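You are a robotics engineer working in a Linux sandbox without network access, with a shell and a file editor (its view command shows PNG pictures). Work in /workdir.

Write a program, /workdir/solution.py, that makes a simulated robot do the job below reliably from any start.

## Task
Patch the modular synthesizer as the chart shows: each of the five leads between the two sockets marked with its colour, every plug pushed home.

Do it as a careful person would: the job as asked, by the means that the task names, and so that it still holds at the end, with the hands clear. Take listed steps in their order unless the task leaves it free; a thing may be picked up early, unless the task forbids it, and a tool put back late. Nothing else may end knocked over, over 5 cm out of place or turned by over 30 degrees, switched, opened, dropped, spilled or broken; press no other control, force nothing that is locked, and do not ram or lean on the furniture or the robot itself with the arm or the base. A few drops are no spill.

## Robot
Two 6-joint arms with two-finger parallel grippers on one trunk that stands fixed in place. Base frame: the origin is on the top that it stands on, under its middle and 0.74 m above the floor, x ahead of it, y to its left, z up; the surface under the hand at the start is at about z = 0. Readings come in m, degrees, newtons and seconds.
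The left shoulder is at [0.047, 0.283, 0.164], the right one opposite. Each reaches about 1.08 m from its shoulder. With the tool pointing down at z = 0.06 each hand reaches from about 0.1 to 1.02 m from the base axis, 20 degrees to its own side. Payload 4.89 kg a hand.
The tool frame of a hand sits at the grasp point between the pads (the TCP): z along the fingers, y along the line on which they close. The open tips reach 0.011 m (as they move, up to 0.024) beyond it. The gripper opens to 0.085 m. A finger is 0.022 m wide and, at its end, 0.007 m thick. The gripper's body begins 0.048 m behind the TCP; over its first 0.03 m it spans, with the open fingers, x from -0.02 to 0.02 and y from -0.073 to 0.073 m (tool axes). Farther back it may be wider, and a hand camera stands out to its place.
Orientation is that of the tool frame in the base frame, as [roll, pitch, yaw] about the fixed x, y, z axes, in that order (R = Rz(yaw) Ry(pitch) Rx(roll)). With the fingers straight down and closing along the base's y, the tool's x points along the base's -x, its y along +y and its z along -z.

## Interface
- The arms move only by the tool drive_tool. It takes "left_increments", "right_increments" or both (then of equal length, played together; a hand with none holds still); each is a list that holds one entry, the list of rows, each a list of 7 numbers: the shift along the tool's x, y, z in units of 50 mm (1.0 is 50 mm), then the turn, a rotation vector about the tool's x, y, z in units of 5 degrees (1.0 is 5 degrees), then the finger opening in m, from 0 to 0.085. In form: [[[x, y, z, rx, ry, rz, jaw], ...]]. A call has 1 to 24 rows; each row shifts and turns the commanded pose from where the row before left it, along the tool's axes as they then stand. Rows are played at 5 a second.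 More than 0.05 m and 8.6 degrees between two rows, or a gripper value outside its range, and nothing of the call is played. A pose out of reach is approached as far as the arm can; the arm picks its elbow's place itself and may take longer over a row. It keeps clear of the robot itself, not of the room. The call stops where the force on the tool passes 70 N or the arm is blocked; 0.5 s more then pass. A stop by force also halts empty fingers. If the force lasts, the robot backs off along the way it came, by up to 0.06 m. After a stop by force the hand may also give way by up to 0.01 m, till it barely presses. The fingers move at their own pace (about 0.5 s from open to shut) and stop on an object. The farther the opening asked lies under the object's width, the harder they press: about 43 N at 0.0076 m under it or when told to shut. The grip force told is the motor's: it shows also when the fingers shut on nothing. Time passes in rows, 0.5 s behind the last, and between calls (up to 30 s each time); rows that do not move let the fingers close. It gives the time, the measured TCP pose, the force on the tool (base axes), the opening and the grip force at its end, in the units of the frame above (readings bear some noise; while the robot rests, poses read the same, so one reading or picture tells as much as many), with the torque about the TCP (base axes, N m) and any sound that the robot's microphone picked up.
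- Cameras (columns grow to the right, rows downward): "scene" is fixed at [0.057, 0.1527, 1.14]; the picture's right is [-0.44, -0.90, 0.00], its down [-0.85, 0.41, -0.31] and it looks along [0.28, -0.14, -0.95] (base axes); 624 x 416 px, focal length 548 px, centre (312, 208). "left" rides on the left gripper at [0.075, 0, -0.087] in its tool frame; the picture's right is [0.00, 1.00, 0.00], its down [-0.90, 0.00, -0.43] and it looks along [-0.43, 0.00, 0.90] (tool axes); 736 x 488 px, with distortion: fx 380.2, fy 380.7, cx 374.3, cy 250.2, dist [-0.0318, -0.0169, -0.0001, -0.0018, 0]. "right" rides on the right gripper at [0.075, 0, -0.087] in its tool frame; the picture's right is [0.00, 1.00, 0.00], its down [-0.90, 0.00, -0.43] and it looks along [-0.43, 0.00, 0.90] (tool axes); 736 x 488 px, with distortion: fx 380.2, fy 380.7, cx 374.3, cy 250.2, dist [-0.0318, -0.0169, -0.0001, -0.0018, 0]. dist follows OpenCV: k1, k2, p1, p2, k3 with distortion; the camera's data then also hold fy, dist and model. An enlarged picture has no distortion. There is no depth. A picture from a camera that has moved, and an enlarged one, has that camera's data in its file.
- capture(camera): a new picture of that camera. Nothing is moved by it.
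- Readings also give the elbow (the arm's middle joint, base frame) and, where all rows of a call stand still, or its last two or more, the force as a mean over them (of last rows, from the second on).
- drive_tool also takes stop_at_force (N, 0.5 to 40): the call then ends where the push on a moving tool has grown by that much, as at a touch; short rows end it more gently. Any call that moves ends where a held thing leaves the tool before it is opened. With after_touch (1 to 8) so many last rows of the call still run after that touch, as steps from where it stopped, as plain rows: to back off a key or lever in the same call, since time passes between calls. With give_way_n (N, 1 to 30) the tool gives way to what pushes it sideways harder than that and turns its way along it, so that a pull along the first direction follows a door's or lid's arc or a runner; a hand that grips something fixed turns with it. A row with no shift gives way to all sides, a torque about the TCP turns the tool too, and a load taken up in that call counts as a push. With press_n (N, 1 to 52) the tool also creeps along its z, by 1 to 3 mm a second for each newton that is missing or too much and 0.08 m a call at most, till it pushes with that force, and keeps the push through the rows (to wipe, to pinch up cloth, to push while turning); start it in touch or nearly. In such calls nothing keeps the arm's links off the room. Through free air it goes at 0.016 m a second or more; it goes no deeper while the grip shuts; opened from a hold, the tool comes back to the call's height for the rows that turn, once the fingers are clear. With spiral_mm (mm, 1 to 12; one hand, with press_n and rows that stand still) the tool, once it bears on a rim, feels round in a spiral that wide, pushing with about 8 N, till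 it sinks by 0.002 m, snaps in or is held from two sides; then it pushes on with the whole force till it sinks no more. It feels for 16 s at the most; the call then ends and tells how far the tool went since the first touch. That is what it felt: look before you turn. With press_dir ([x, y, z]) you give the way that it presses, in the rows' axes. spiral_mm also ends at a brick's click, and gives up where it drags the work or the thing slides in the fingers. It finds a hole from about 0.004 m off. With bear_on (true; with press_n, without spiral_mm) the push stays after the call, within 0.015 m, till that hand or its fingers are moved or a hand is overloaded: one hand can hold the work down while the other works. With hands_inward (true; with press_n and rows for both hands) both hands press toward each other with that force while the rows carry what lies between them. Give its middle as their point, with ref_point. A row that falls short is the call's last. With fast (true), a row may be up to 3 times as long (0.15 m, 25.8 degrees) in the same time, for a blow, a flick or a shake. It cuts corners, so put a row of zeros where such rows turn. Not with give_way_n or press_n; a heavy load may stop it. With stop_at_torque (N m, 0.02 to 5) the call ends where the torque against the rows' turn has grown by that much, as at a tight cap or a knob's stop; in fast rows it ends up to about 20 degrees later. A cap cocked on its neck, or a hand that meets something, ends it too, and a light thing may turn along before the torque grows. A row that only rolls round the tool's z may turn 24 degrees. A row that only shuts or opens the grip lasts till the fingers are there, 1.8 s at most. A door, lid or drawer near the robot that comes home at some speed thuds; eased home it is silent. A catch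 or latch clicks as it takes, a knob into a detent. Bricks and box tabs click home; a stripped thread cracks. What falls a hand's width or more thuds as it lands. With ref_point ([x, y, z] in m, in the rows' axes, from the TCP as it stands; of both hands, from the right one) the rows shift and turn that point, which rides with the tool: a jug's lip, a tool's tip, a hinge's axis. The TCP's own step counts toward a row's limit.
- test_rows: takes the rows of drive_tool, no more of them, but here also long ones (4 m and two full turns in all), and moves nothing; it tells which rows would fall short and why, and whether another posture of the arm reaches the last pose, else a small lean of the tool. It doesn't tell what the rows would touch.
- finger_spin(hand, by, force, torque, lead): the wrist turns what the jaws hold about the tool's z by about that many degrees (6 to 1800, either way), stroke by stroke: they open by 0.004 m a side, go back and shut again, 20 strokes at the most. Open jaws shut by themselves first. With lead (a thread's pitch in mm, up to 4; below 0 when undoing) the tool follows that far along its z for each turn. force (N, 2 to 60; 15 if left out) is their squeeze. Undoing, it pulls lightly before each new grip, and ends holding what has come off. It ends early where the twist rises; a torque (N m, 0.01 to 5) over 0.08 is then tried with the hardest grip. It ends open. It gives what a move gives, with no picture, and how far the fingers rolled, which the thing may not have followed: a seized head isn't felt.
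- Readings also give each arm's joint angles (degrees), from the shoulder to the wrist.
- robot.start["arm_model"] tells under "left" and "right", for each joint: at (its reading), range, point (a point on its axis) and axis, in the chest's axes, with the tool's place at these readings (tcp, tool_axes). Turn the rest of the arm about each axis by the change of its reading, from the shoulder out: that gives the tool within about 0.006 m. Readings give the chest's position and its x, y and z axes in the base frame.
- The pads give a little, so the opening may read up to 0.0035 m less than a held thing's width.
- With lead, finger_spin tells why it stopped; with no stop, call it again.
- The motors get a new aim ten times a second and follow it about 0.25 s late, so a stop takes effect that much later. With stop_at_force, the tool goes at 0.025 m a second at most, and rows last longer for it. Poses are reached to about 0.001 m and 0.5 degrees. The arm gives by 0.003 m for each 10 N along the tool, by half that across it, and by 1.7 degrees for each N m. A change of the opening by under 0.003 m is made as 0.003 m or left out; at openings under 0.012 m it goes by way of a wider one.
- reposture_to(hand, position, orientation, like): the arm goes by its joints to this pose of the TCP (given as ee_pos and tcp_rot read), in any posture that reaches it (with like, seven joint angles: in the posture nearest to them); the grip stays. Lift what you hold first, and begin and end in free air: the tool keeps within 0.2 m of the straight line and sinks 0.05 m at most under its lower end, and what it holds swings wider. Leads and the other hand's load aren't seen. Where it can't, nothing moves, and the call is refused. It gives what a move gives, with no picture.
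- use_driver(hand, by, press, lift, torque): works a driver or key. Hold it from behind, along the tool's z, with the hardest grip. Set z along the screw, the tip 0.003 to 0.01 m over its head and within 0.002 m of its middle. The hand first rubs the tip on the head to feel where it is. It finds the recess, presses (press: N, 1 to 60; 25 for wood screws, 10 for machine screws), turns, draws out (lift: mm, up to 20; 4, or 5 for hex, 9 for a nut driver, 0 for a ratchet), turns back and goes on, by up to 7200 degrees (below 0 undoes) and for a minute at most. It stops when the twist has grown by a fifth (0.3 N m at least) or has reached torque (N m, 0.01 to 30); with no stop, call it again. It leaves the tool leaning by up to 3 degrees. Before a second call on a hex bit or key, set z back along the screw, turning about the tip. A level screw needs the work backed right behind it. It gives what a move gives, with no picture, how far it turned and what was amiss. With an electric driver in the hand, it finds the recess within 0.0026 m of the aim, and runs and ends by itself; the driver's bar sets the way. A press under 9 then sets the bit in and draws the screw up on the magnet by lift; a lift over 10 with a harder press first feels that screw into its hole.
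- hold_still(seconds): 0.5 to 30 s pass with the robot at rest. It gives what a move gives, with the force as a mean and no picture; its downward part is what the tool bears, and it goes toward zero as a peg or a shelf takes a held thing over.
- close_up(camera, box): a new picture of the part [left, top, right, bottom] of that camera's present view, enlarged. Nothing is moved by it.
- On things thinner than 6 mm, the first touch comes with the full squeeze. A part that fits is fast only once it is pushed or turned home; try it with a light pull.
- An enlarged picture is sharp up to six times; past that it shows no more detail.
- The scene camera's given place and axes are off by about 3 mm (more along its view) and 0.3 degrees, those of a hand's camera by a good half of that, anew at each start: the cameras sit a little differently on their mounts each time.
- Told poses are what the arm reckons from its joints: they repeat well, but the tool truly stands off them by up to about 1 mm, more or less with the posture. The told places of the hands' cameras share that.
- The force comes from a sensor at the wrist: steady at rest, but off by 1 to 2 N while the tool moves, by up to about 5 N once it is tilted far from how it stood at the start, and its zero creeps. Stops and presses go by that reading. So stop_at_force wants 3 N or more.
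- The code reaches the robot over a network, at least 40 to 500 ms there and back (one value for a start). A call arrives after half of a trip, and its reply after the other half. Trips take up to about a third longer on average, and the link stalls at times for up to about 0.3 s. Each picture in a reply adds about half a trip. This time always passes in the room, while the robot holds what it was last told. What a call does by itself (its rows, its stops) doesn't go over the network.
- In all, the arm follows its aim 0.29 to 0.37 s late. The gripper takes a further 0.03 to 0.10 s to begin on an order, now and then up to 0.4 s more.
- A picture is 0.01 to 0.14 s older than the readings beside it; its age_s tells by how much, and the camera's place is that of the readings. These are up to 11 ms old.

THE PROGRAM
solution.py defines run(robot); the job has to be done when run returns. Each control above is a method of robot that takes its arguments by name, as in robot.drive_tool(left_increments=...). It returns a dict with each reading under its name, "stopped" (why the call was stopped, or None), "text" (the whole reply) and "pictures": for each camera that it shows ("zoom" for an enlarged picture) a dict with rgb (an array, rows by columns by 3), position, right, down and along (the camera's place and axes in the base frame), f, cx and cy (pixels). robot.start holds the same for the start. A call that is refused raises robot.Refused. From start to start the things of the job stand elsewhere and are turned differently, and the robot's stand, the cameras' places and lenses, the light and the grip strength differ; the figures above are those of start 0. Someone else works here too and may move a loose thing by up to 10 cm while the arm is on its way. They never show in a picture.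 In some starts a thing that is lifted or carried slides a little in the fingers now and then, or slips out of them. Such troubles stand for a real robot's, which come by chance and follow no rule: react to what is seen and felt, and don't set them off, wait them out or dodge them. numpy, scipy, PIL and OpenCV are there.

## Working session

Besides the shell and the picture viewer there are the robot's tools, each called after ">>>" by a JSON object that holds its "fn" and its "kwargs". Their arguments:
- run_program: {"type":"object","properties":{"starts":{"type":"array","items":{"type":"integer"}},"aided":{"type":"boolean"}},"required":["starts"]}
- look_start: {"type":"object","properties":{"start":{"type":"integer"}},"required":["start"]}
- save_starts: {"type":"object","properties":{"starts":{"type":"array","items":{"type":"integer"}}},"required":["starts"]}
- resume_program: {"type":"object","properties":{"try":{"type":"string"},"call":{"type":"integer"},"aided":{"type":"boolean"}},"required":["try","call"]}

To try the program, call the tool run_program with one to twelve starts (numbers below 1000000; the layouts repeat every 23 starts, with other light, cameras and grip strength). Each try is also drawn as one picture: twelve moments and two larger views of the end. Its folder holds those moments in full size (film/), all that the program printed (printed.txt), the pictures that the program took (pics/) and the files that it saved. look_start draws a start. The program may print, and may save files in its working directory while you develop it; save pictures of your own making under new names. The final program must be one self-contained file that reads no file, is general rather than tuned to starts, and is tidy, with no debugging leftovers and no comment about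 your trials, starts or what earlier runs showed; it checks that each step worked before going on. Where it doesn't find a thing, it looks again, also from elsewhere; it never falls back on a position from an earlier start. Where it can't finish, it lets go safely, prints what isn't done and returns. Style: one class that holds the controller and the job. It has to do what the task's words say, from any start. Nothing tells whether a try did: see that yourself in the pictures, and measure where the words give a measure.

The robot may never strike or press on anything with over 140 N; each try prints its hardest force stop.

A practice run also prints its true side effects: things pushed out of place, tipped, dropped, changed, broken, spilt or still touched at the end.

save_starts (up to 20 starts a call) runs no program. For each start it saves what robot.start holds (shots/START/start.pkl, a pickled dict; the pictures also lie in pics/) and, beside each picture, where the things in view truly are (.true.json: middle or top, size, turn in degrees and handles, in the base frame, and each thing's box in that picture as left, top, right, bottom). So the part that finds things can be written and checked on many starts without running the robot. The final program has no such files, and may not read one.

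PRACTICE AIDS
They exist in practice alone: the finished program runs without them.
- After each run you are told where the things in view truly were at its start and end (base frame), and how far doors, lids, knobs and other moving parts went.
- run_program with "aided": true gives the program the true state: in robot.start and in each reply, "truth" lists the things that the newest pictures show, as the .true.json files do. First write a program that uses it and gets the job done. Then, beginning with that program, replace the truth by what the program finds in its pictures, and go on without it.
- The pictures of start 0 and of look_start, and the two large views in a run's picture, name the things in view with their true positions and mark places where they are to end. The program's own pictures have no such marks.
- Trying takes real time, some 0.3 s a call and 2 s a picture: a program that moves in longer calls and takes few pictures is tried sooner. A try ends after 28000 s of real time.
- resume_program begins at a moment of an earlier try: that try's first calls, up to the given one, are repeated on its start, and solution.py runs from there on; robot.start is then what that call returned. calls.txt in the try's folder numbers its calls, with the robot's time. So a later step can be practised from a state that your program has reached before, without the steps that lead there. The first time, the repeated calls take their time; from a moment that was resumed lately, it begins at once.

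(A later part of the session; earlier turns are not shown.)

```bash
cd /workdir; cat src/6_hands.py
```

```text
    # ------------------------------------------------------------------ picking a plug up

    def tightness(self, place, axes, width):
        """By how much a grip brings the fingers' linkage, whose edges jut out of its spheres, too near the case."""
        links = self.hand_spheres(width)
        links = links[links[:, 3] > 0.012]
        return max(0.0055 - (box_distance(self.case, links[:, :3] @ axes.T + place) - links[:, 3]).min(), 0)

    def pin_grips(self, plug):
        """Ways to pinch a plug's pin from above, as (cost, place, axes)."""
        sideways = unit(cross(plug.axis, UP) + 1e-6 * LEFT)
        grips = []
        for lean, roll, depth in itertools.product(np.radians([0, 10, -10, 20, -20, 34, -34]),
                                                   np.radians([0, 12, -12, 25, -25]), (0.0053, 0.004, 0.0028)):
            down = spin(plug.axis, roll) @ cross(plug.axis, sideways)
            axes = frame(down * np.cos(lean) - plug.axis * np.sin(lean), plug.axis)
            deep = depth - 0.022 * max(np.sin(lean), 0)
            back = PIN_END - 0.0045 - (deep + BARREL_RADIUS) * max(-np.tan(lean), 0)
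            place = point_on(plug, back) + deep * down + axes @ [0.011, 0, -FINGERTIP]
            cost = abs(lean) + 1.5 * abs(roll) + 150 * (0.0053 - depth) + 0.3 * angle_between(axes[:, 2], -UP)
            cost += 2 * (lean < -0.2)  # leaves the other hand no room, but serves to lay the plug elsewhere
            cost += 200 * self.tightness(place, axes, 0.014)
            cost += sum(0.4 for old in self.tried_grips
                        if norm(place - old.place) < 0.01 and turn_between(axes, old.axes) < 0.1)
            grips.append((cost, place, axes))
        return self.ranked(grips)

    def grip_options(self, hand, plug, grips, others=None):
        """Those of the grips that this hand can make, each with the state above it from which it goes down."""
        neighbours = [self.plug_spheres(other) for plugs in self.loose.values() for other in plugs
                      if norm(other.tip - plug.tip) > 0.005]
        neighbours = np.vstack([np.zeros((0, 4))] + neighbours)
        for cost, place, axes in grips:
            state = self.posture(hand, place, axes)
            if not state or self.clearance({hand: state}, others, {hand: 0.006}) < 0.0008:
                continue
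            widths = [width for width in (0.03, 0.02) if not self.tightness(place, axes, width)] + [0.014]
            for width, approach in itertools.product(widths, (UP, -axes[:, 2])):
                way = [self.shifted(state, rise * approach) for rise in (0, 0.025, 0.05, 0.075, 0.1)]
                if (all(way) and abs(way[-1].joints[5] - state.joints[5]) < 1
                        and self.gap(self.spheres(state, width)[1], neighbours) > 0.002
                        and all(self.clearance({hand: step}, others, {hand: width}) > 0.0008 for step in way)):
                    yield Record(goals={hand: way[-1]}, grip=state, width=width, approach=approach, cost=cost)
                    break

    def rest(self, views, colour, plug):
        """The measured plug, laid flat on the table or the panel if that is where it lies."""
        middle = point_on(plug, BARREL_MIDDLE)
        on_case = box_distance(self.case, level(middle) + 0.03 * UP) < 0
        height = BARREL_RADIUS + CASE_HEIGHT * on_case
        eye = np.mean([view.eye for view in views], axis=0)
        plug.lying = middle[2] < height + 0.006 and abs(plug.axis[2]) < (0.6 if middle[2] < height + 0.003 else 0.35)
        if plug.lying:
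            axis = unit(level(plug.axis))
            middle = eye + (middle - eye) * (height - eye[2]) / (middle[2] - eye[2])
            flat = self.fit_plug(views, colour, Record(tip=middle + axis * BARREL_MIDDLE, axis=axis),
                                 (0.005, 0.005, 1e-5, 0.3, 1e-3), search=0.002)
            if flat:
                plug.tip, plug.axis = flat.tip, flat.axis
        return plug

    def curl(self, colour, plug):
        """The side of a plug to which its lead curls: 1 for left, -1 for right, 0 if the other plug is unknown."""
        return np.sign(sum((other.tip - plug.tip) @ cross(UP, plug.axis) for other in self.loose[colour]))

    def grips(self, hand, radius):
        return abs(self.width(hand) - 2 * radius) < 0.003

    def pinch(self, hand, option, shift, lying):
        """Go down to a grip, for a lying thing till the fingertips touch, and close; gives the state there."""
        self.glide(self.shifted(option.grip, shift + 0.008 * option.approach))
        goal = option.grip.place + shift - 0.004 * lying * UP
        if self.nudge(hand, goal - self.state(hand).place, step=0.002, stop_at_force=3.5):
            self.nudge(hand, 0.0008 * UP)
        state = self.state(hand)
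        self.log("  down", (state.place - option.grip.place) * 1000)  #D
        self.set_jaw(hand, 0.0)
        return state

    def pick(self, hand, colour, plug):
        """Pinch a plug by its pin and lift it."""
        self.log("PICK", hand, colour, plug.tip * 1000, plug.axis)  #D
        option = self.travel(self.grip_options(hand, plug, self.pin_grips(plug)))
        self.log("grip", option.cost, option.width, option.approach, option.grip.axes[:, 2])  #D
        self.jaw[hand] = option.width
        self.glide(self.shifted(option.grip, 0.05 * option.approach))
        view = self.snap(hand)
        still = self.fit_plug([view], colour, plug, (0.005, 0.005, 0.0005, 0.1, 0.02))
        self.log("still", still and (still.match, still.support, (still.tip - plug.tip) * 1000))  #D
        crept = still and point_on(still, PIN_END) - point_on(plug, PIN_END)
        if not still or still.match < 0.5 or norm(crept) > 0.006:
            self.glide(option.goals[hand])
            raise RuntimeError(f"the {colour} plug is no longer where it was seen")
        crept *= max(0, 1 - 0.0015 / (norm(crept) + 1e-9))
        self.tried_grips.append(option.grip)
        state = self.pinch(hand, option, crept, plug.lying)
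        if not self.grips(hand, PIN_RADIUS):
            self.set_jaw(hand, option.width)
            self.glide(option.goals[hand])
            raise RuntimeError(f"the fingers did not close on the {colour} pin")
        flat = np.array([1, 0, 1])
        self.held[hand] = Record(colour=colour, by_pin=True, tip=(plug.tip + crept - state.place) @ state.axes * flat,
                                 axis=unit(plug.axis @ state.axes * flat))
        self.curls[colour] = self.curl(colour, plug)
        self.loose[colour] = [other for other in self.loose[colour] if norm(other.tip - plug.tip) > 0.005]
        self.glide(option.goals[hand])

    def pulls(self, hand, colour, plug, stretches):
        """Options for drawing a plug to a freer place by one of these stretches of its cable, the best first."""
        pulls = []
        for stretch, bearing, length in itertools.product(stretches, np.radians(np.arange(0, 360, 20)), (0.08, 0.14)):
            pull, lead = length * heading(bearing), level(stretch.tip - plug.tip)
            if pull @ lead > 0:
                pin = level(stretch.tip + pull) - norm(lead) * unit(lead + pull)
                cost = self.crowding(colour, pin) + 0.3 * angle_between(unit(pull), unit(lead))
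                cost += 8 * norm(stretch.tip - point_on(plug, PLUG_END))
                cost += sum(20 * max(0.07 - norm(level(other.tip - pin)), 0) for other in self.loose[colour])
                pulls.append((cost, stretch, pull))
        for cost, stretch, pull in self.ranked(pulls)[:200]:
            if not hasattr(stretch, "option"):
                stretch.option = next(self.grip_options(hand, stretch, self.pin_grips(stretch)[:30]), None)
            lifted = stretch.option and self.shifted(stretch.option.grip, 0.025 * stretch.option.approach)
            end = lifted and self.shifted(lifted, pull)
            way = end and self.leg({hand: lifted}, {hand: end})
            if way and all(self.clearance(states, None, {hand: 0.03}) > 0.004 for states in way):
                yield Record(**vars(stretch.option), way=[{hand: lifted}] + way, pull=pull)

    def tug(self, colour, plug):
        """Draw a plug whose pin cannot be gripped where it lies along the table by its cable."""
        hand = self.hand_for(plug.tip)
        self.park(OTHER[hand])
        stretches = self.find_cable(self.stereo(hand, point_on(plug, 0.13), plug.axis, 0.25), colour)
        option = self.travel(self.pulls(hand, colour, plug, stretches))
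        self.log("TUG", hand, colour, plug.tip * 1000, len(stretches), option.grip.place * 1000, option.pull * 1000)  #D
        self.jaw[hand] = option.width
        self.pinch(hand, option, np.zeros(3), True)
        if self.width(hand) > CABLE_RADIUS:
            self.play(option.way, stop_at_force=SNAG)
            self.loose[colour] = []
        self.log("tugged", self.width(hand), self.force(hand))  #D
        self.set_jaw(hand, 0.03)
        self.withdraw(hand, HOVER * UP)

    # ------------------------------------------------------------------ handing it over

    def aim(self, hand, hold, tip, axis, sideways):
        """The state in which a hand that holds a plug in this way has its tip here, pointing along the axis."""
        axes = frame(axis, sideways) @ frame(hold.axis, LEFT).T
        return self.posture(hand, tip - axes @ hold.tip, axes)

    def taking(self, taker, plug, sideways):
        """The taker's states for a handover: two to look from, one in line with the plug, and the grip."""
        grip = self.aim(taker, BARREL_HOLD, plug.tip, plug.axis, sideways)
        if not grip:
            return None
        shifts = [(0.005, 0.035, -0.09), (0.005, -0.035, -0.09), (0, 0, -0.06)]
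        states = [self.shifted(grip, grip.axes @ shift) for shift in shifts] + [grip]
        return states if all(states) and np.ptp([state.joints[5] for state in states]) < 1 else None

    def meetings(self, giver, anchor=None):
        """Options for where to hand the held plug over, the best first; the anchor is where its cable is fast."""
        taker, hold, now = OTHER[giver], self.held[giver], self.state(giver)
        places = []
        for x, y, z, bearing in itertools.product(np.arange(0.2, 0.51, 0.05), np.arange(-0.5, 0.51, 0.05), (0.16, 0.23),
                                                  np.radians(np.arange(0, 360, 15))):
            tip, outward = np.array([x, y, z]), heading(bearing)
            cost = 0.4 * angle_between(outward, SIDE[giver] * LEFT) + 2 * z
            if anchor is None:
                cost += 2 * norm(level(tip - now.place)) + abs(x - 0.33) - 4 * z
            else:
                span = norm(tip - 0.062 * outward + 0.037 * UP - anchor)
                if span > SPAN - 0.02:
                    continue
                cost += 5 * abs(span - 0.23) + 0.8 * angle_between(outward, unit(level(tip - anchor))) + abs(x - 0.33)
            cost += 8 * self.loop_depth(beads(tip, tip - 0.14 * outward + 0.12 * UP, 0.03, 0.1))
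            places.append((cost, tip, outward))
        options = []
        for cost, tip, outward in sorted(places, key=lambda place: place[0])[:1500]:
            for extra, pitch in ((0, 0.55), (0.25, 0.85), (0.4, 0.25)):
                axis, sideways = outward * np.cos(pitch) - UP * np.sin(pitch), cross(outward, UP)
                state = self.aim(giver, hold, tip, axis, sideways)
                if state:
                    options.append((cost + extra + 0.25 * abs(state.joints[5] - now.joints[5]), state, sideways))
        for cost, state, sideways in self.ranked(options):
            steps = self.taking(taker, self.plug_in(state), sideways)
            away = self.shifted(state, -0.08 * state.axes[:, 2])
            if (steps and away and self.clearance({giver: state}, {taker: steps[0]}, {taker: 0.04}, True) >= MARGIN
                    and self.clearance({giver: away}, {taker: steps[-1]}, {giver: 0.03, taker: 0.04}) >= 0.006
                    and all(self.clearance({taker: step}, {giver: state}, {taker: 0.04}, step is not steps[-1])
                            >= (0.006 if step is steps[-1] else MARGIN) for step in steps[::-1])):
                yield Record(goals={giver: state}, cost=cost)

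    def anchor(self, colour):
        fast = [self.sockets[index] + (PLUG_END - PIN_END) * UP for index in self.patch[colour] if index in self.filled]
        return fast[0] if fast else None

    def hand_over(self, giver):
        """Pass the plug that one hand holds by the pin to the other, which takes it by the barrel."""
        taker, colour = OTHER[giver], self.held[giver].colour
        self.park(taker)
        option = self.travel(option for option in self.meetings(giver, self.anchor(colour))
                             if self.clearance(option.goals, roomy=True) >= MARGIN)
        self.log("meeting", option.cost)  #D
        state = self.state(giver)
        plug = self.plug_in(state)
        self.log("HANDOVER", giver, plug.tip * 1000, plug.axis)  #D
        steps = self.taking(taker, plug, state.axes[:, 1])
        if not steps:
            raise RuntimeError("the plug is out of the other hand's reach")
        self.travel([Record(goals={taker: steps[0]})], {taker: 0.04})
        views = [self.snap(taker)]
        self.glide(steps[1])
        views.append(self.snap(taker))
        seen = self.fit_plug(views, colour, plug, (0.005, 0.002, 0.004, 0.03, 0.15), state.axes[:, 1])
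        self.log("seen", seen and (seen.match, seen.support, (seen.tip - plug.tip) @ state.axes * 1000, (seen.axis - plug.axis) @ state.axes))  #D
        if not seen or seen.match < 0.6:
            seen = next((found for found in self.find_plugs(views, colour) if norm(found.tip - plug.tip) < 0.04), None)
        if not seen:
            raise RuntimeError(f"the {colour} plug was not seen in the {giver} hand")
        steps = self.taking(taker, seen, state.axes[:, 1])
        if not steps or self.clearance({taker: steps[3]}, None, {taker: 0.04}) < 0.002:
            raise RuntimeError(f"the {colour} plug lies awkwardly in the {giver} hand")
        self.glide(steps[2])
        self.glide(steps[3], step=0.015)
        if norm(self.state(taker).place - steps[3].place) > 0.001:
            self.glide(steps[3])
        grip = self.state(taker)
        self.set_jaw(taker, 0.0)
        if not self.grips(taker, BARREL_RADIUS):
            self.set_jaw(taker, 0.04)
            self.glide(steps[2])
            raise RuntimeError(f"the fingers did not close on the {colour} barrel")
        flat = np.array([1, 0, 1])
        self.set_jaw(giver, 0.03)
        self.held[giver] = None
        self.held[taker] = Record(colour=colour, by_pin=False, tip=(seen.tip - grip.place) @ grip.axes * flat,
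                                  axis=unit(seen.axis @ grip.axes * flat))
        self.glide(self.shifted(state, -0.08 * state.axes[:, 2]))

    def check_grip(self, hand):
        if not self.grips(hand, BARREL_RADIUS):
            raise RuntimeError(f"the {self.held[hand].colour} plug has slipped from the fingers")
< truncated lines 243-314 >
...ons for bringing a hanging lead to a socket so that its other plug comes to lie on free table."""
        others = {OTHER[hand]: self.parked(OTHER[hand])}
        for cost, index, trail in self.trail_options(colour, curl):
            way = [self.upright(hand, level(self.sockets[index]) + out * trail + height * UP, trail)
                   for out, height in ((0.22, 0.48), (0.22, 0.4), (0.21, 0.27), (0.12, 0.2))]
            way = way if way[0] else way[1:]
            down = all(way) and self.descent(hand, index, trail)
            if (down and np.ptp([state.joints[5] for state in way + down]) < 1.5
                    and all(self.clearance({hand: state}, others) >= MARGIN for state in way)):
                yield Record(goals={hand: way[0]}, way=way[1:] + down[:1], index=index, trail=trail, cost=cost)

    def lay_out(self, hand):
        """Lift the whole lead and carry it to its first socket; gives that socket and the cable's direction."""
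        state, colour = self.state(hand), self.held[hand].colour
        rise = (0.48 - self.plug_in(state).tip[2]) * UP
        shifts = (0 * UP, 0.06 * AHEAD, -0.06 * AHEAD, 0.06 * LEFT, -0.06 * LEFT, -0.08 * UP, -0.16 * UP)
        self.travel(self.reachable(hand, [(norm(shift), state.place + rise + shift, state.axes) for shift in shifts]))
        option = self.travel(self.landings(hand, colour, self.curls[colour]))
        self.log("LAY", option.cost, option.index, option.trail, self.curls[colour])  #D
        self.loose[colour] = []
        for state in option.way:
            self.glide(state)
        return option.index, option.trail

    def swing_round(self, hand, goal):
        """Pass the lead's fast end in an arc, with the cable's side of the hand towards it, so that it doesn't wind."""
        start, anchor = self.state(hand), self.anchor(self.held[hand].colour)
        stages = int(abs(goal.joints[5] - start.joints[5]) / 2) + 1
        for axes in map(self.turning(start, goal), np.arange(1, stages) / stages):
            outward = unit(cross(UP, axes[:, 1]))
            poses = [(5 * abs(rise - 0.2) - 10 * out, anchor + out * outward + rise * UP, axes)
                     for out in (0.11, 0.08, 0.05, 0.02) for rise in (0.2, 0.24, 0.16)]
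            options = (option for option in self.reachable(hand, poses) if self.route(option.goals, detours=0))
            option = next(options, None)
            self.log("SWING", option and (option.goals[hand].place - anchor) * 1000)  #D
            if option:
                self.travel([option])

    def bring_over(self, hand):
        """Carry the lead's second plug to its socket; gives that socket and the cable's direction."""
        colour = self.held[hand].colour
        first, index = sorted(self.patch[colour], key=lambda index: index not in self.filled)
        natural = unit(self.sockets[first] - self.sockets[index] + 0.05 * self.trails[first])
        options = []
        for trail in map(heading, np.radians(np.arange(0, 360, 15))):
            down = self.descent(hand, index, trail)
            if down:
                cost = self.covering(colour, [(first, self.trails[first]), (index, trail)])
                cost += 0.3 * angle_between(trail, natural)
                cost += max(abs(down[0].joints[5] - self.state(hand).joints[5]) - 4, 0)
                options.append((cost, Record(goals={hand: down[0]}, trail=trail)))
        options = [option for _, option in self.ranked(options)]
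        if options:
            self.swing_round(hand, options[0].goals[hand])
        return index, self.travel(options).trail

    def depth_in(self, hand, index):
        return (self.sockets[index] - self.plug_in(self.state(hand)).tip)[2]

    def slide_in(self, hand, index):
        """Lower the held plug onto a socket and follow the slope of its mouth; tells whether it went in."""
        rest = self.force(hand)
        for depth in (-0.004, 0.0095):
            way = self.sockets[index] - depth * UP - self.plug_in(self.state(hand)).tip
            if self.nudge(hand, way, step=0.002, stop_at_force=5):
                break
        for _ in range(7):
            load = self.force(hand) - rest
            self.log("   slide", (self.plug_in(self.state(hand)).tip - self.sockets[index]) * 1000, load)  #D
            if self.depth_in(hand, index) > 0.007 or load[2] > 12:
                break
            self.nudge(hand, level(load) * 0.0003 * (norm(level(load)) > 0.8) - 0.0015 * UP)
        return self.depth_in(hand, index) > 0.007

    def enter(self, hand, index, trail):
        """Feel for a socket's hole, as the plug may have swung in the fingers; tells whether it was found."""
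        hold = self.held[hand]
        tip, axis = hold.tip, hold.axis
        for swing, aside in PROBES:
            hold.axis = spin(LEFT, swing / PIVOT_TO_TIP) @ axis
            hold.tip = tip + PIVOT_TO_TIP * (hold.axis - axis) + aside * LEFT
            self.glide(self.upright(hand, self.sockets[index] + 0.01 * UP, trail), step=0.01)
            self.log("probe", swing * 1000, aside * 1000)  #D
            if self.slide_in(hand, index):
                return True
            self.nudge(hand, 0.012 * UP)
        hold.tip, hold.axis = tip, axis
        return False

    def sweep(self, hand, index):
        """Stir round a socket with the pin that is in it, to push cables off the nut."""
        self.nudge(hand, (self.depth_in(hand, index) + 0.002) * UP)
        start = self.state(hand)
        for reach in (0.014, 0.01):
            way = [{hand: self.shifted(start, reach * min(turn, 1) * heading(2 * np.pi * turn))}
                   for turn in np.linspace(0.1, 2, 24)]
            if all(states[hand] and self.clearance(states, skip=index) > 0.002 for states in way):
                self.play(way, stop_at_force=SNAG)
                break
        self.log("SWEEP", reach, self.force(hand))  #D

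    def regrip(self, hand, index):
        """Take a new hold of a plug that stands in a socket, as it may be wedged or have slid in the fingers."""
        place = self.state(hand).place + max(self.depth_in(hand, index) - 0.024, 0) * UP
        self.set_jaw(hand, 0.019)
        for _ in range(2):
            self.nudge(hand, place - self.state(hand).place)
        self.set_jaw(hand, 0.0)
        self.check_grip(hand)

    def push_home(self, hand, index, friction=0):
        """Push the held plug down its socket step by step, easing off sideways; tells whether it snapped in.

        Where the last stretch takes more than the socket's friction, a cable is under the barrel: it gives up then.
        """
        def unload():
            self.nudge(hand, (self.force(hand) - rest) * [0.00015, 0.00015, 0.00028])

        rest, regrips, self.snapped = self.force(hand), 0, False
        spare = 5 if self.failures[self.held[hand].colour] < 5 else PUSH
        trace = []  #D
        for _ in range(40):
            load, depth = self.force(hand) - rest, self.depth_in(hand, index)
            trace.append("%.0f:%.0f%s" % (depth * 1000, load[2], "*" * self.snapped))  #D
            stands, slid = depth > PIN_END / 2, depth > PIN_END + 0.005
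            if depth < PIN_END - 0.0045:
                friction = max(friction, load[2])
            enough = 20 if self.snapped else min(friction + spare, PUSH if stands else 30)
            if load[2] > enough or (slid and regrips > 2):
                break
            if slid or (stands and load[2] > 24 + 8 * regrips):
                unload()
                self.regrip(hand, index)
                regrips += 1
                trace.append("R")  #D
                continue
            ease = level(load) * 0.00015 * (norm(level(load)) > 1.5)
            if self.nudge(hand, ease - 0.003 * UP, step=0.002, stop_at_force=25):
                trace.append("B")  #D
                break
        self.log("pushed", " ".join(trace), self.reply[hand + "_finger_force"])  #D
        unload()
        return self.snapped

    def insert(self, hand, index, trail):
        """Push the held plug home, from over its socket, and let go of it."""
        colour, socket, jammed = self.held[hand].colour, self.sockets[index], False
        self.log("INSERT", hand, colour, index, socket * 1000, trail)  #D
        self.trails[index] = trail
        self.pressed.discard(index)
        for _ in range(5):
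            self.glide(self.upright(hand, socket + 0.02 * UP, trail))
            self.check_hold(hand)
            if not self.enter(hand, index, trail):
                break
            if jammed:
                self.sweep(hand, index)
            elif self.push_home(hand, index):
                self.filled[index] = colour
                self.release(hand, index, trail)
                return
            jammed = self.depth_in(hand, index) > 0.02
            if jammed:
                self.regrip(hand, index)
            self.nudge(hand, (self.depth_in(hand, index) + 0.018) * UP)
        self.glide(self.shifted(self.state(hand), HOVER * UP))
        raise RuntimeError(f"the {colour} plug did not go home")

    def release(self, hand, index, trail):
        """Let go of a plug in its socket, see how it stands, and take the hand away."""
        self.set_jaw(hand, 0.028)
        self.held[hand] = None
        self.proud.pop(index, None)
        self.withdraw(hand, 0.035 * UP)
        proud = self.standing(index, self.snap(hand))
        if proud and proud > 0.003:
            self.proud[index] = proud
        self.withdraw(hand, 0.03 * UP - 0.02 * trail)
        self.withdraw(hand, 0.15 * UP)

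    def withdraw(self, hand, shift):
        """Move a hand away from the panel gently; if a cable has caught on it, work it loose."""
        start = self.state(hand)
        goal = self.shifted(start, shift)
        if not goal or self.own_gap(goal) < min(OWN_MARGIN, self.own_gap(start)):
            return
        for sidestep in ([0.03, 0, 0], [-0.03, 0.02, 0], [-0.03, -0.02, 0], [0.03, 0.03, 0], [0.03, -0.03, 0]):
            if not self.nudge(hand, goal.place - self.state(hand).place, stop_at_force=SNAG / 2):
                return
            self.log("SNAG", self.force(hand), self.state(hand).place * 1000)  #D
            self.scene()  #D
            slack = self.shifted(self.state(hand), level(start.axes @ sidestep) - 0.02 * UP)
            if slack and self.clearance({hand: slack}) > 0.003:
                self.nudge(hand, slack.place - self.state(hand).place, step=0.005, stop_at_force=2 * SNAG)
            if not self.held[hand]:
                self.set_jaw(hand, 0.05 if self.jaw[hand] < 0.04 else 0.028)
        raise RuntimeError(f"a cable holds the {hand} hand back")

    def standing(self, index, view):
        """How far a plug stands proud of its socket; None if the view doesn't show it there."""
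        home = self.sockets[index] - PIN_END * UP
        fits = [self.fit_plug([view], self.filled[index], Record(tip=home + rise * UP, axis=-UP),
                              (0.004, 0.0006, 0.0006, 0.015, 0.015), search=0.003)
                for rise in np.arange(0, PIN_END, 0.006)]
        seen = max(filter(None, fits), key=lambda fit: fit.support, default=None)
        self.log("standing", index, seen and (seen.match, seen.support, seen.foot, (seen.tip - home) * 1000))  #D
        return (seen.tip - home)[2] if seen and seen.match > 0.8 and seen.support >= 15 and seen.foot >= 4 else None

    def seize(self, index):
        """Take a plug that stands in a socket by its barrel; gives the hand and the way that its cable may leave."""
        colour = self.filled[index]
        self.log("SEIZE", colour, index)  #D
        choices = [(abs(turn) - SIDE[hand] * self.trails[index][1], hand, spin(UP, turn) @ self.trails[index])
                   for hand in HANDS for turn in np.radians([0, 15, -15, 30, -30, 50, -50])]
        for _, hand, trail in self.ranked(choices):
            down = self.descent(hand, index, trail)
            if down:
                break
        else:
            raise RuntimeError(f"the {colour} plug cannot be reached in its socket")
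        self.park(OTHER[hand])
        self.travel([Record(goals={hand: down[0]})], {hand: 0.028})
        self.glide(self.shifted(down[-1], self.proud.get(index, 0) * UP), step=0.015)
        self.set_jaw(hand, 0.0)
        if not self.grips(hand, BARREL_RADIUS):
            self.release(hand, index, trail)
            raise RuntimeError(f"the fingers did not close on the {colour} barrel")
        self.held[hand] = Record(colour=colour, **vars(BARREL_HOLD))
        return hand, trail

    def press(self, index):
        """Push a plug home that stands proud of its socket."""
        hand, trail = self.seize(index)
        self.push_home(hand, index, friction=22)
        self.pressed.add(index)
        self.release(hand, index, trail)
        if index in self.proud:
            raise RuntimeError(f"the {self.filled[index]} plug still stands proud")

    def unplug(self, index):
        """Draw a plug out of its socket again and keep it in hand."""
        hand, _ = self.seize(index)
        self.log("UNPLUG", index)  #D
        del self.filled[index]
        self.proud.pop(index, None)
        self.nudge(hand, 0.045 * UP)
        self.check_hold(hand)
        self.glide(self.shifted(self.state(hand), 0.08 * UP))

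    def put_down(self, hand):
        """Lay the held plug on a free part of the table."""
        hold, now, options = self.held[hand], self.state(hand), []
        anchor = self.anchor(hold.colour)
        self.log("PUT DOWN", hand)  #D
        for x, y, steeper in itertools.product(np.arange(0.25, 0.56, 0.03), np.arange(-0.45, 0.46, 0.03),
                                               (0, 0.3, 0.6)):
            tip = np.array([x, y, 0.015])
            outward = unit(level(tip - (self.case.middle if anchor is None else anchor)))
            cost = self.crowding(hold.colour, level(tip)) + steeper + norm(tip - now.place)
            cost += sum(20 * max(0.09 - norm(level(other.tip - tip)), 0) for other in self.loose[hold.colour])
            if cost < 2.5 and (anchor is None or 0.2 < norm(tip - anchor) < SPAN + 0.02):
                pitch = steeper + (0 if hold.by_pin else 0.6)
                state = self.aim(hand, hold, tip, outward * np.cos(pitch) - UP * np.sin(pitch), cross(outward, UP))
                above = state and self.shifted(state, HOVER * UP)
                if above:
                    options.append((cost, above, state))
        option = self.travel(Record(goals={hand: above}, low=state) for _, above, state in self.ranked(options)
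                             if self.clearance({hand: state}, None, {hand: 0.03}) > 0.004
                             and self.clearance({hand: above}, roomy=True) > MARGIN)
        self.glide(option.low)
        self.loose[hold.colour] = [self.plug_in(self.state(hand))]
        self.set_jaw(hand, 0.03)
        self.held[hand] = None
        self.glide(option.goals[hand])
```

```bash
cd /workdir; cat src/0_head.py src/1_init.py src/3_motion.py; ls runs/055_start84 | head -80
```

```text
"""Patch a modular synthesizer as its chart shows.

One hand lifts a plug by its pin, the other takes it over by the barrel and pushes it into its socket.
Lengths are in metres, angles in radians and forces in newtons, in the robot's base frame.
"""
import itertools
from types import SimpleNamespace as Record

import cv2
import numpy as np
from scipy.ndimage import gaussian_filter1d, map_coordinates
from scipy.optimize import least_squares
from scipy.spatial.distance import cdist
from scipy.spatial.transform import Rotation

AHEAD, LEFT, UP = np.eye(3)
HANDS = ("left", "right")
OTHER = {"left": "right", "right": "left"}
SIDE = {"left": 1, "right": -1}
HUES = {"red": 0, "yellow": 45, "green": 135, "blue": 223, "purple": 267}

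# A plug, measured back from the tip of its pin, and its cable.
PIN_END, BARREL_END, PLUG_END = 0.028, 0.060, 0.072
BARREL_MIDDLE = (PIN_END + BARREL_END) / 2
PIN_RADIUS, BARREL_RADIUS, CABLE_RADIUS = 0.0032, 0.007, 0.002
CABLE_LENGTH = 0.38
BRIGHTNESS = 130  # dim pictures are brightened till their light greys have this level
EDGE_INSET = 0.5  # pixels by which shading and rounded rims draw the coloured edge in

# The synthesizer's case around its sockets, and the chart's stand.
CASE_HEIGHT, KNOB_BEHIND = 0.058, 0.041
CASE_FRONT, CASE_BACK, CASE_SIDE = 0.026, 0.085, 0.051
CHART_WIDTH, CHART_HEIGHT = 0.42, 0.265

# The gripper, in its tool frame.
JAW_OPEN, FINGERTIP = 0.085, 0.0238
CAMERA = np.array([0.075, 0.0, -0.087])

# How a plug is held for plugging in: by the barrel, leaning so that the cable passes the palm.
BARREL_HOLD = Record(by_pin=False, tip=np.array([0.0139, 0.0, 0.0641]),
                     axis=np.array([np.sin(0.26), 0.0, np.cos(0.26)]))
HOVER = 0.10
PUSH, SNAG = 46, 7

# Where to feel for a socket's hole: the cable tends to swing the tip of a held plug towards the camera.
PIVOT_TO_TIP = 0.05
PROBES = 0.001 * np.array([(1.3, 0), (3.3, 0), (-0.7, 0), (5.3, 0), (2.3, 1.5), (2.3, -1.5), (7.3, 0), (0.3, 1.5),
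                           (0.3, -1.5), (-2.7, 0), (4.3, 1.5), (4.3, -1.5), (9.3, 0), (-4.7, 0), (6.3, 1.5),
                           (6.3, -1.5), (11.3, 0), (-1.7, 1.5), (-1.7, -1.5), (-6.7, 0), (13.3, 0)])

# Where a lead that is laid out from a socket may have its free pin: straight on, and to the side that it curls to.
LANDINGS = np.array([[0.28, 0.0], [0.24, 0.055], [0.195, 0.11]])

# The robot's own post and the gap that moves keep. An arm that comes too near to itself changes its posture.
POLE = Record(middle=0.6 * UP, axes=np.eye(3), half=np.array([0.05, 0.05, 0.6]))
POLE_BEADS = np.array([[0, 0, z, 0.05] for z in np.arange(0, 1, 0.04)])
MARGIN, OWN_MARGIN = 0.012, 0.016

# How far apart a lead's ends may be drawn, and how far its loop reaches.
SPAN = 0.78 * CABLE_LENGTH
LOOP_REACH = 0.9 * CABLE_LENGTH

ROUNDS = 45


def norm(vectors):
    return np.sqrt(np.sum(np.square(vectors), axis=-1))


def unit(vectors):
    return np.asarray(vectors, float) / np.maximum(norm(vectors), 1e-12)[..., None]


def cross(a, b):
    return np.array([a[1] * b[2] - a[2] * b[1], a[2] * b[0] - a[0] * b[2], a[0] * b[1] - a[1] * b[0]])


def level(vector):
    return np.asarray(vector) * [1, 1, 0]


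def heading(angle):
    return np.array([np.cos(angle), np.sin(angle), 0.0])


def spin(axis, angle):
    x, y, z = axis
    skew = np.array([[0, -z, y], [z, 0, -x], [-y, x, 0]])
    return np.eye(3) + np.sin(angle) * skew + (1 - np.cos(angle)) * (skew @ skew)


def turn_about(axis, a, b):
    """The angle about the axis that leads from direction a to direction b."""
    return np.arctan2(axis @ cross(a, b), a @ b - (a @ axis) * (b @ axis))


def angle_between(a, b):
    return np.arccos(np.clip(a @ b, -1, 1))


def turn_between(axes_a, axes_b):
    return np.arccos(np.clip((np.sum(axes_a * axes_b) - 1) / 2, -1, 1))


def frame(z, towards_x):
    """Axes (as columns) with the given z, and x as near to the given direction as can be."""
    z = unit(z)
    x = unit(towards_x - z * (z @ towards_x))
    return np.column_stack([x, cross(z, x), z])


def beads(a, b, radius, gap):
    """Spheres (x, y, z, radius) that fill a rod from a to b."""
    count = int(np.ceil(norm(np.subtract(b, a)) / gap)) + 1
    return np.column_stack([np.linspace(a, b, count), np.full(count, radius)])


def box_distance(box, points):
    excess = np.abs((points - box.middle) @ box.axes) - box.half
    return norm(np.maximum(excess, 0)) + np.minimum(excess.max(axis=-1), 0)


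def box_hides(box, eye, points):
    start, step = (eye - box.middle) @ box.axes, (points - eye) @ box.axes + 1e-12
    a, b = (-box.half - start) / step, (box.half - start) / step
    enter, leave = np.minimum(a, b).max(axis=-1), np.maximum(a, b).min(axis=-1)
    return (enter < leave) & (enter < 1) & (leave > 0)


def segment_distance(a, b, points):
    share = np.clip((points - a) @ (b - a) / max((b - a) @ (b - a), 1e-12), 0, 1)
    return norm(points - a - share[..., None] * (b - a))


def point_on(plug, from_tip):
    return plug.tip - np.multiply.outer(from_tip, plug.axis)


class Patcher:
    """The controller of the two arms, and the job.

    A step that doesn't work out raises RuntimeError; the job then takes stock and tries again.
    """

    def __init__(self, robot):
        self.robot, self.reply = robot, robot.start
        chest = np.array(robot.start["chest position"], float)
        self.arms = {hand: self.build_arm(robot.start["arm_model"][hand], chest) for hand in HANDS}
        self.jaw = {hand: JAW_OPEN for hand in HANDS}
        self.held = {hand: None for hand in HANDS}
        self.mount = {hand: np.zeros(9) for hand in HANDS}
        self.white, self.shapes = {}, {}
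        self.case = self.chart = self.sockets = self.patch = None
        self.wall = np.inf
        self.bumps = np.zeros((0, 4))
        self.filled, self.trails, self.proud = {}, {}, {}
        self.snapped, self.pressed = False, set()
        self.curls, self.failures = dict.fromkeys(HUES, 0), dict.fromkeys(HUES, 0)
        self.loose, self.tried_grips = {colour: [] for colour in HUES}, []
        self.random, self.setbacks, self.trouble = np.random.default_rng(0), 0, None

    def ranked(self, options):
        """Options (cost, ...) from the cheapest on; after setbacks chance has a say, so that a retry differs."""
        return sorted(options, key=lambda option: option[0] + 0.15 * min(self.setbacks, 5) * self.random.random())

    # ------------------------------------------------------------------ clearance

    def room_gap(self, spheres, skip=None):
        """The least gap between spheres and the room, with the plugs that stand in sockets other than this one."""
        points = spheres[:, :3]
        gaps = [points[:, 2], self.wall - points[:, 0]]
        gaps += [box_distance(box, points) for box in (POLE, self.case, self.chart) if box]
        standing = [beads(self.sockets[index], self.sockets[index] + 0.045 * UP, 0.009, 0.009)
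                    for index in self.filled if index != skip]
        return min((np.min(gaps, axis=0) - spheres[:, 3]).min(), self.gap(spheres, np.vstack([self.bumps] + standing)))

    def cable_gap(self, spheres):
        """The least gap between spheres and the space that the cables take over the panel."""
        if not self.filled:
            return np.inf
        space = Record(middle=self.case.middle, axes=self.case.axes, half=self.case.half + 0.075 * UP)
        return (box_distance(space, spheres[:, :3]) - spheres[:, 3]).min()

    def own_gap(self, state):
        """The least gap of an arm to itself, with its fingers open."""
        links, palm = self.spheres(state, JAW_OPEN)
        return min(self.gap(np.vstack([*links[3:], palm]), np.vstack(links[:2])) - 0.008,
                   self.gap(palm[palm[:, 3] < 0.04], links[2]), self.gap(links[1], POLE_BEADS))

    @staticmethod
    def gap(a, b):
        return (cdist(a[:, :3], b[:, :3]) - a[:, 3:] - b[:, 3]).min() if len(a) and len(b) else np.inf

    def gaps(self, states, others=None, widths=None, roomy=False, skip=None):
        """The gaps of arms in these states to each other, themselves and the room; if roomy, also to the cables."""
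        everyone = {hand: self.state(hand) for hand in HANDS if hand not in states} | (others or {}) | states
        bodies = {hand: self.spheres(state, (widths or {}).get(hand)) for hand, state in everyone.items()}
        (links_a, palm_a), (links_b, palm_b) = bodies.values()
        gaps = [min(self.gap(palm_a, palm_b), self.gap(np.vstack([*links_a, palm_a]), np.vstack(links_b)) - 0.02,
                    self.gap(np.vstack(links_a), palm_b) - 0.02)]
        for hand, state in states.items():
            links, palm = bodies[hand]
            body = np.vstack([*links[2:], palm])
            gaps += [self.own_gap(state) - OWN_MARGIN, self.room_gap(body, skip)]
            if roomy:
                gaps.append(self.cable_gap(body))
            if roomy and self.held[hand]:
                plug = self.plug_spheres(self.plug_in(state))
                gaps += [self.room_gap(plug, skip), self.cable_gap(plug)]
        return np.array(gaps)

    def clearance(self, *arguments, **options):
        return self.gaps(*arguments, **options).min()

    @staticmethod
    def plug_spheres(plug):
        return np.vstack([beads(point_on(plug, PIN_RADIUS), point_on(plug, PIN_END), PIN_RADIUS, 0.005),
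                          beads(point_on(plug, PIN_END + 0.003), point_on(plug, PLUG_END), BARREL_RADIUS, 0.008)])

    def plug_in(self, state):
        """Where the plug that a hand holds is, with the hand in this state."""
        hold = self.held[state.hand]
        return Record(tip=state.place + state.axes @ hold.tip, axis=state.axes @ hold.axis)

    def span(self, states):
        """How far apart the ends of the lead in hand are, where both are fast."""
        holders = [hand for hand in HANDS if self.held[hand]]
        ends = [point_on(self.plug_in(states.get(hand) or self.state(hand)), PLUG_END) for hand in holders]
        ends += [self.sockets[index] + (PLUG_END - PIN_END) * UP for index, colour in self.filled.items()
                 if holders and colour == self.held[holders[0]].colour]
        return norm(ends[0] - ends[1]) if len(ends) == 2 else 0.0

    def loop_depth(self, spheres):
        """How deep spheres are within the reach of the finished leads' loops."""
        loops = [self.sockets[self.patch[colour]] + (PLUG_END - PIN_END) * UP
                 for colour in set(self.filled.values()) if not self.missing(colour)]
        return np.max([(LOOP_REACH - cdist(spheres[:, :3], ends).sum(axis=1)) / 2 + spheres[:, 3] for ends in loops],
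                      initial=0)

    def may_catch(self, states):
        return any((self.held[hand] and self.filled) or self.loop_depth(self.spheres(state)[1]) > 0
                   for hand, state in states.items())

    def exposure(self, way):
        """How much a way sweeps the hands sideways through the loops."""
        return sum(self.loop_depth(self.spheres(b[hand])[1])
                   * (norm(level(b[hand].place - a[hand].place)) + 0.08 * turn_between(a[hand].axes, b[hand].axes))
                   for a, b in zip(way, way[1:]) for hand in a)

    # ------------------------------------------------------------------ motion

    def turning(self, start, goal):
        """The tool's axes on the way between two states, by the share of the way; big turns follow the joints."""
        if np.abs(goal.joints - start.joints).max() < 1.0:
            vector = Rotation.from_matrix(start.axes.T @ goal.axes).as_rotvec()
            return lambda share: start.axes @ spin(unit(vector), share * norm(vector))
        tool = self.arms[start.hand].tool
        return lambda share: self.chain(start.hand, start.joints + share * (goal.joints - start.joints))[-1][0] @ tool

    def leg(self, starts, goals, step=0.04):
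        """The states, row by row, of a straight move that eases in and out; None if an arm can't follow it."""
        turnings = {hand: self.turning(starts[hand], goal) for hand, goal in goals.items()}
        rows = 0.0
        for hand, goal in goals.items():
            samples = [turnings[hand](share) for share in np.linspace(0, 1, 7)]
            turn = 6 * max(turn_between(a, b) for a, b in zip(samples, samples[1:]))
            rows = max(rows, norm(goal.place - starts[hand].place) / step, turn / np.radians(7.5))
        count = int(np.ceil(rows)) + 2
        speeds = np.minimum(1, np.minimum(np.arange(count) + 0.5, count - np.arange(count) - 0.5) / 2)
        way, last = [], starts
        for share in np.cumsum(speeds)[:-1] / speeds.sum():
            way.append({hand: self.posture(hand, starts[hand].place + share * (goal.place - starts[hand].place),
                                           turnings[hand](share)) for hand, goal in goals.items()})
            if not all(way[-1].values()):
                return None
        for states in way + [goals]:
            if any(np.abs(states[hand].joints - last[hand].joints).max() > 0.6 for hand in goals):
                return None
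            last = states
        return way + [goals]

    def route(self, goals, widths=None, detours=25):
        """Legs that lead to the goals clear of everything and without straining the lead; None if none is found."""
        starts = {hand: self.state(hand) for hand in goals}
        others = {hand: self.state(hand) for hand in HANDS if hand not in goals}
        widths = {hand: max(self.width(hand), (widths or {}).get(hand, 0)) for hand in goals}
        at_ends = [self.gaps(states, others, widths, True) for states in (starts, goals)]
        margins = np.minimum(MARGIN, np.min(at_ends, axis=0) - 0.002)
        slack = max(SPAN, self.span(starts), self.span(goals)) + 0.005

        def raised(states, by):
            return [{hand: self.shifted(state, by * UP) for hand, state in states.items()}] if by else []

        def aside(scatter):
            share = self.random.uniform(0.2, 0.8)
            return {hand: self.posture(hand, starts[hand].place + share * (goal.place - starts[hand].place)
                                       + self.random.normal(0, scatter, 3) + scatter * UP,
                                       self.turning(starts[hand], goal)(self.random.uniform()))
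                    for hand, goal in goals.items()}

        def laid(stops):
            if all(all(stop.values()) for stop in stops):
                legs = [self.leg(a, b) for a, b in zip([starts] + stops, stops + [goals])]
                if all(legs) and all(self.span(states) <= slack for way in legs for states in way):
                    return legs
            return None

        rises = (0, 0.04, 0.09, 0.15) if self.filled else (0, 0.09)
        plans = [(up + down, laid(raised(starts, up) + raised(goals, down))) for up in rises for down in rises]
        plans = self.ranked([(rise + 300 * self.exposure(sum(legs, [starts])), legs) for rise, legs in plans if legs])
        for legs in itertools.chain((legs for _, legs in plans),
                                    (laid([aside(0.05 + 0.1 * i / detours)]) for i in range(detours))):
            if legs and all(all(self.gaps(states, others, widths, True) >= margins) for way in legs for states in way):
                return legs
        return None

    def drive(self, rows, **options):
        """Play rows for one hand or both; tells why the call stopped, if it did."""
        self.reply = self.robot.drive_tool(**{hand + "_increments": [[[float(value) for value in row] for row in part]]
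                                              for hand, part in rows.items()}, **options)
        self.log("STOP", self.reply["stopped"]) if self.reply["stopped"] else None  #D
        self.snapped |= "snap" in self.reply["text"]
        return self.reply["stopped"]

    def play(self, way, **options):
        rows = {}
        for hand in way[0]:
            states = [self.state(hand)] + [states[hand] for states in way]
            rows[hand] = [[*a.axes.T @ (b.place - a.place) / 0.05,
                           *Rotation.from_matrix(a.axes.T @ b.axes).as_rotvec(degrees=True) / 5, self.jaw[hand]]
                          for a, b in zip(states, states[1:])]
        return self.drive(rows, **options)

    def off_by(self, goals):
        return max(norm(self.state(hand).place - goal.place) + 0.1 * turn_between(self.state(hand).axes, goal.axes)
                   for hand, goal in goals.items())

    def calls(self, way):
        """A way cut into calls (wary, rows). A wary one turns little, as turning shifts the force reading."""
        calls = []
        for states in way:
            wary = self.may_catch(states)
            was_wary, rows = calls[-1] if calls else (None, [])
            if (wary != was_wary or len(rows) == 24
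                    or wary and any(turn_between(rows[0][hand].axes, states[hand].axes) > 0.45 for hand in states)):
                calls.append((wary, []))
            calls[-1][1].append(states)
        return calls

    def follow(self, way):
        """Go along a way, and tell whether the arm got there; where a cable may catch, go back at the first pull."""
        gone = [{hand: self.state(hand) for hand in way[0]}]
        for wary, rows in self.calls(way):
            stopped = self.play(rows, **({"stop_at_force": SNAG} if wary else {}))
            gone += rows
            if any(map(self.lost, HANDS)):
                raise RuntimeError("a plug has slipped from the fingers")
            if stopped:
                self.log("SNAG", [(h, self.force(h), self.state(h).place * 1000) for h in way[0]])  #D
                self.scene()  #D
                here = int(np.argmin([self.off_by(states) for states in gone]))
                self.play(gone[max(here - 2, 0):here + 1][::-1], stop_at_force=3 * SNAG)
                raise RuntimeError("a move met with resistance")
            if 0.004 < self.off_by(rows[-1]) < 0.015:
                self.play(rows[-1:], stop_at_force=SNAG)
            if self.off_by(rows[-1]) > 0.008:
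                self.log("SHORT", self.off_by(rows[-1]), self.reply["text"][-300:])  #D
                return False
        for hand, goal in way[-1].items():  #D
            self.log("  at", hand, self.state(hand).place * 1000, "err", (self.state(hand).place - goal.place) * 1000, np.degrees(turn_between(self.state(hand).axes, goal.axes)), "F", self.force(hand), "w", self.width(hand), "j", np.degrees(self.state(hand).joints).round(), "D %.0f" % (1000 * self.loop_depth(self.spheres(goal)[1])))  #D
        return True

    def travel(self, options, widths=None):
        """Go to the first option that has a route; each has its goals for one hand or both. Gives that option."""
        for option in itertools.islice(options, 12):
            legs = self.route(option.goals, widths)
            if legs:
                self.jaw.update(widths or {})
                if all(self.follow(way) for way in legs):
                    return option
        raise RuntimeError("no free way was found")

    def glide(self, goal, step=0.025):
        """A short straight move whose way has been checked before."""
        way = goal and self.leg({goal.hand: self.state(goal.hand)}, {goal.hand: goal}, step)
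        if not way or not self.follow(way):
            raise RuntimeError("a straight move is out of reach")

    def shifted(self, state, shift):
        return self.posture(state.hand, state.place + shift, state.axes)

    def nudge(self, hand, shift, step=0.004, **options):
        """Shift the commanded pose, whatever the arm has given way by; tells whether the call stopped."""
        count = int(np.clip(np.ceil(norm(shift) / step), 1, 24))
        return self.drive({hand: [[*shift @ self.state(hand).axes / 0.05 / count, 0, 0, 0, self.jaw[hand]]] * count},
                          **options)

    def set_jaw(self, hand, width):
        self.jaw[hand] = width
        self.nudge(hand, np.zeros(3))
        self.log("  jaw", hand, width, self.width(hand), self.reply[hand + "_finger_force"], self.force(hand))  #D

    def reachable(self, hand, poses, width=None, margin=MARGIN):
        """Options for travel out of (cost, place, axes): those that are free, the cheapest and nearest first."""
        now = self.state(hand)
        states = [(cost, self.posture(hand, place, axes)) for cost, place, axes in poses]
        states = [(cost + 0.15 * np.abs(state.joints - now.joints).max()
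                   + 15 * self.loop_depth(self.spheres(state, width)[1]), state) for cost, state in states if state]
        for _, state in self.ranked(states):
            if self.span({hand: state}) <= SPAN and self.clearance({hand: state}, None, {hand: width}, True) >= margin:
                yield Record(goals={hand: state})

    def parked(self, hand):
        side = SIDE[hand] * LEFT
        return self.posture(hand, 0.36 * AHEAD + 0.54 * side + 0.36 * UP, frame(-UP, -side))

    def park(self, hand):
        side, spot = SIDE[hand] * LEFT, self.parked(hand).place
        if norm(self.state(hand).place - spot) > 0.02:
            poses = [(norm(shift) * 5 + 0.2 * abs(yaw), spot + shift, frame(-UP, spin(UP, yaw) @ -side))
                     for shift in (0 * UP, 0.1 * UP, -0.1 * side) for yaw in np.radians([0, -45, 45, -90, 90])]
            self.travel(self.reachable(hand, poses, JAW_OPEN), {hand: JAW_OPEN})

calls.txt
film
film.png
log.txt
pics
printed.txt
s0200.jpg
s0296.jpg
s0590.jpg
s0964.jpg
s1150.jpg
s1297.jpg
s1299.jpg
s1302.jpg
s1304.jpg
s1307.jpg
s1310.jpg
s1313.jpg
s1315.jpg
s1363.jpg
s1381.jpg
s1494.jpg
s1498.jpg
s1639.jpg
s1644.jpg
s1654.jpg
s1658.jpg
s1728.jpg
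s1746.jpg
s1948.jpg
s2116.jpg
s2132.jpg
s2149.jpg
s2259.jpg
s2264.jpg
s2393.jpg
s2397.jpg
s2500.jpg
s2503.jpg
s2583.jpg
s2673.jpg
s2678.jpg
s2689.jpg
s2694.jpg
s2767.jpg
s2813.jpg
s2864.jpg
s2911.jpg
s3005.jpg
s3010.jpg
s3014.jpg
s3018.jpg
s3135.jpg
s3137.jpg
s3145.jpg
s3150.jpg
s3176.jpg
s3179.jpg
s3289.jpg
s3293.jpg
s3350.jpg
s3441.jpg
s3445.jpg
s3563.jpg
s3565.jpg
s3673.jpg
s3675.jpg
s3784.jpg
s3788.jpg
s3799.jpg
s3804.jpg
s3807.jpg
s3810.jpg
s3927.jpg
s3932.jpg
s3938.jpg
s3942.jpg
s3946.jpg
s3950.jpg
s4074.jpg
```

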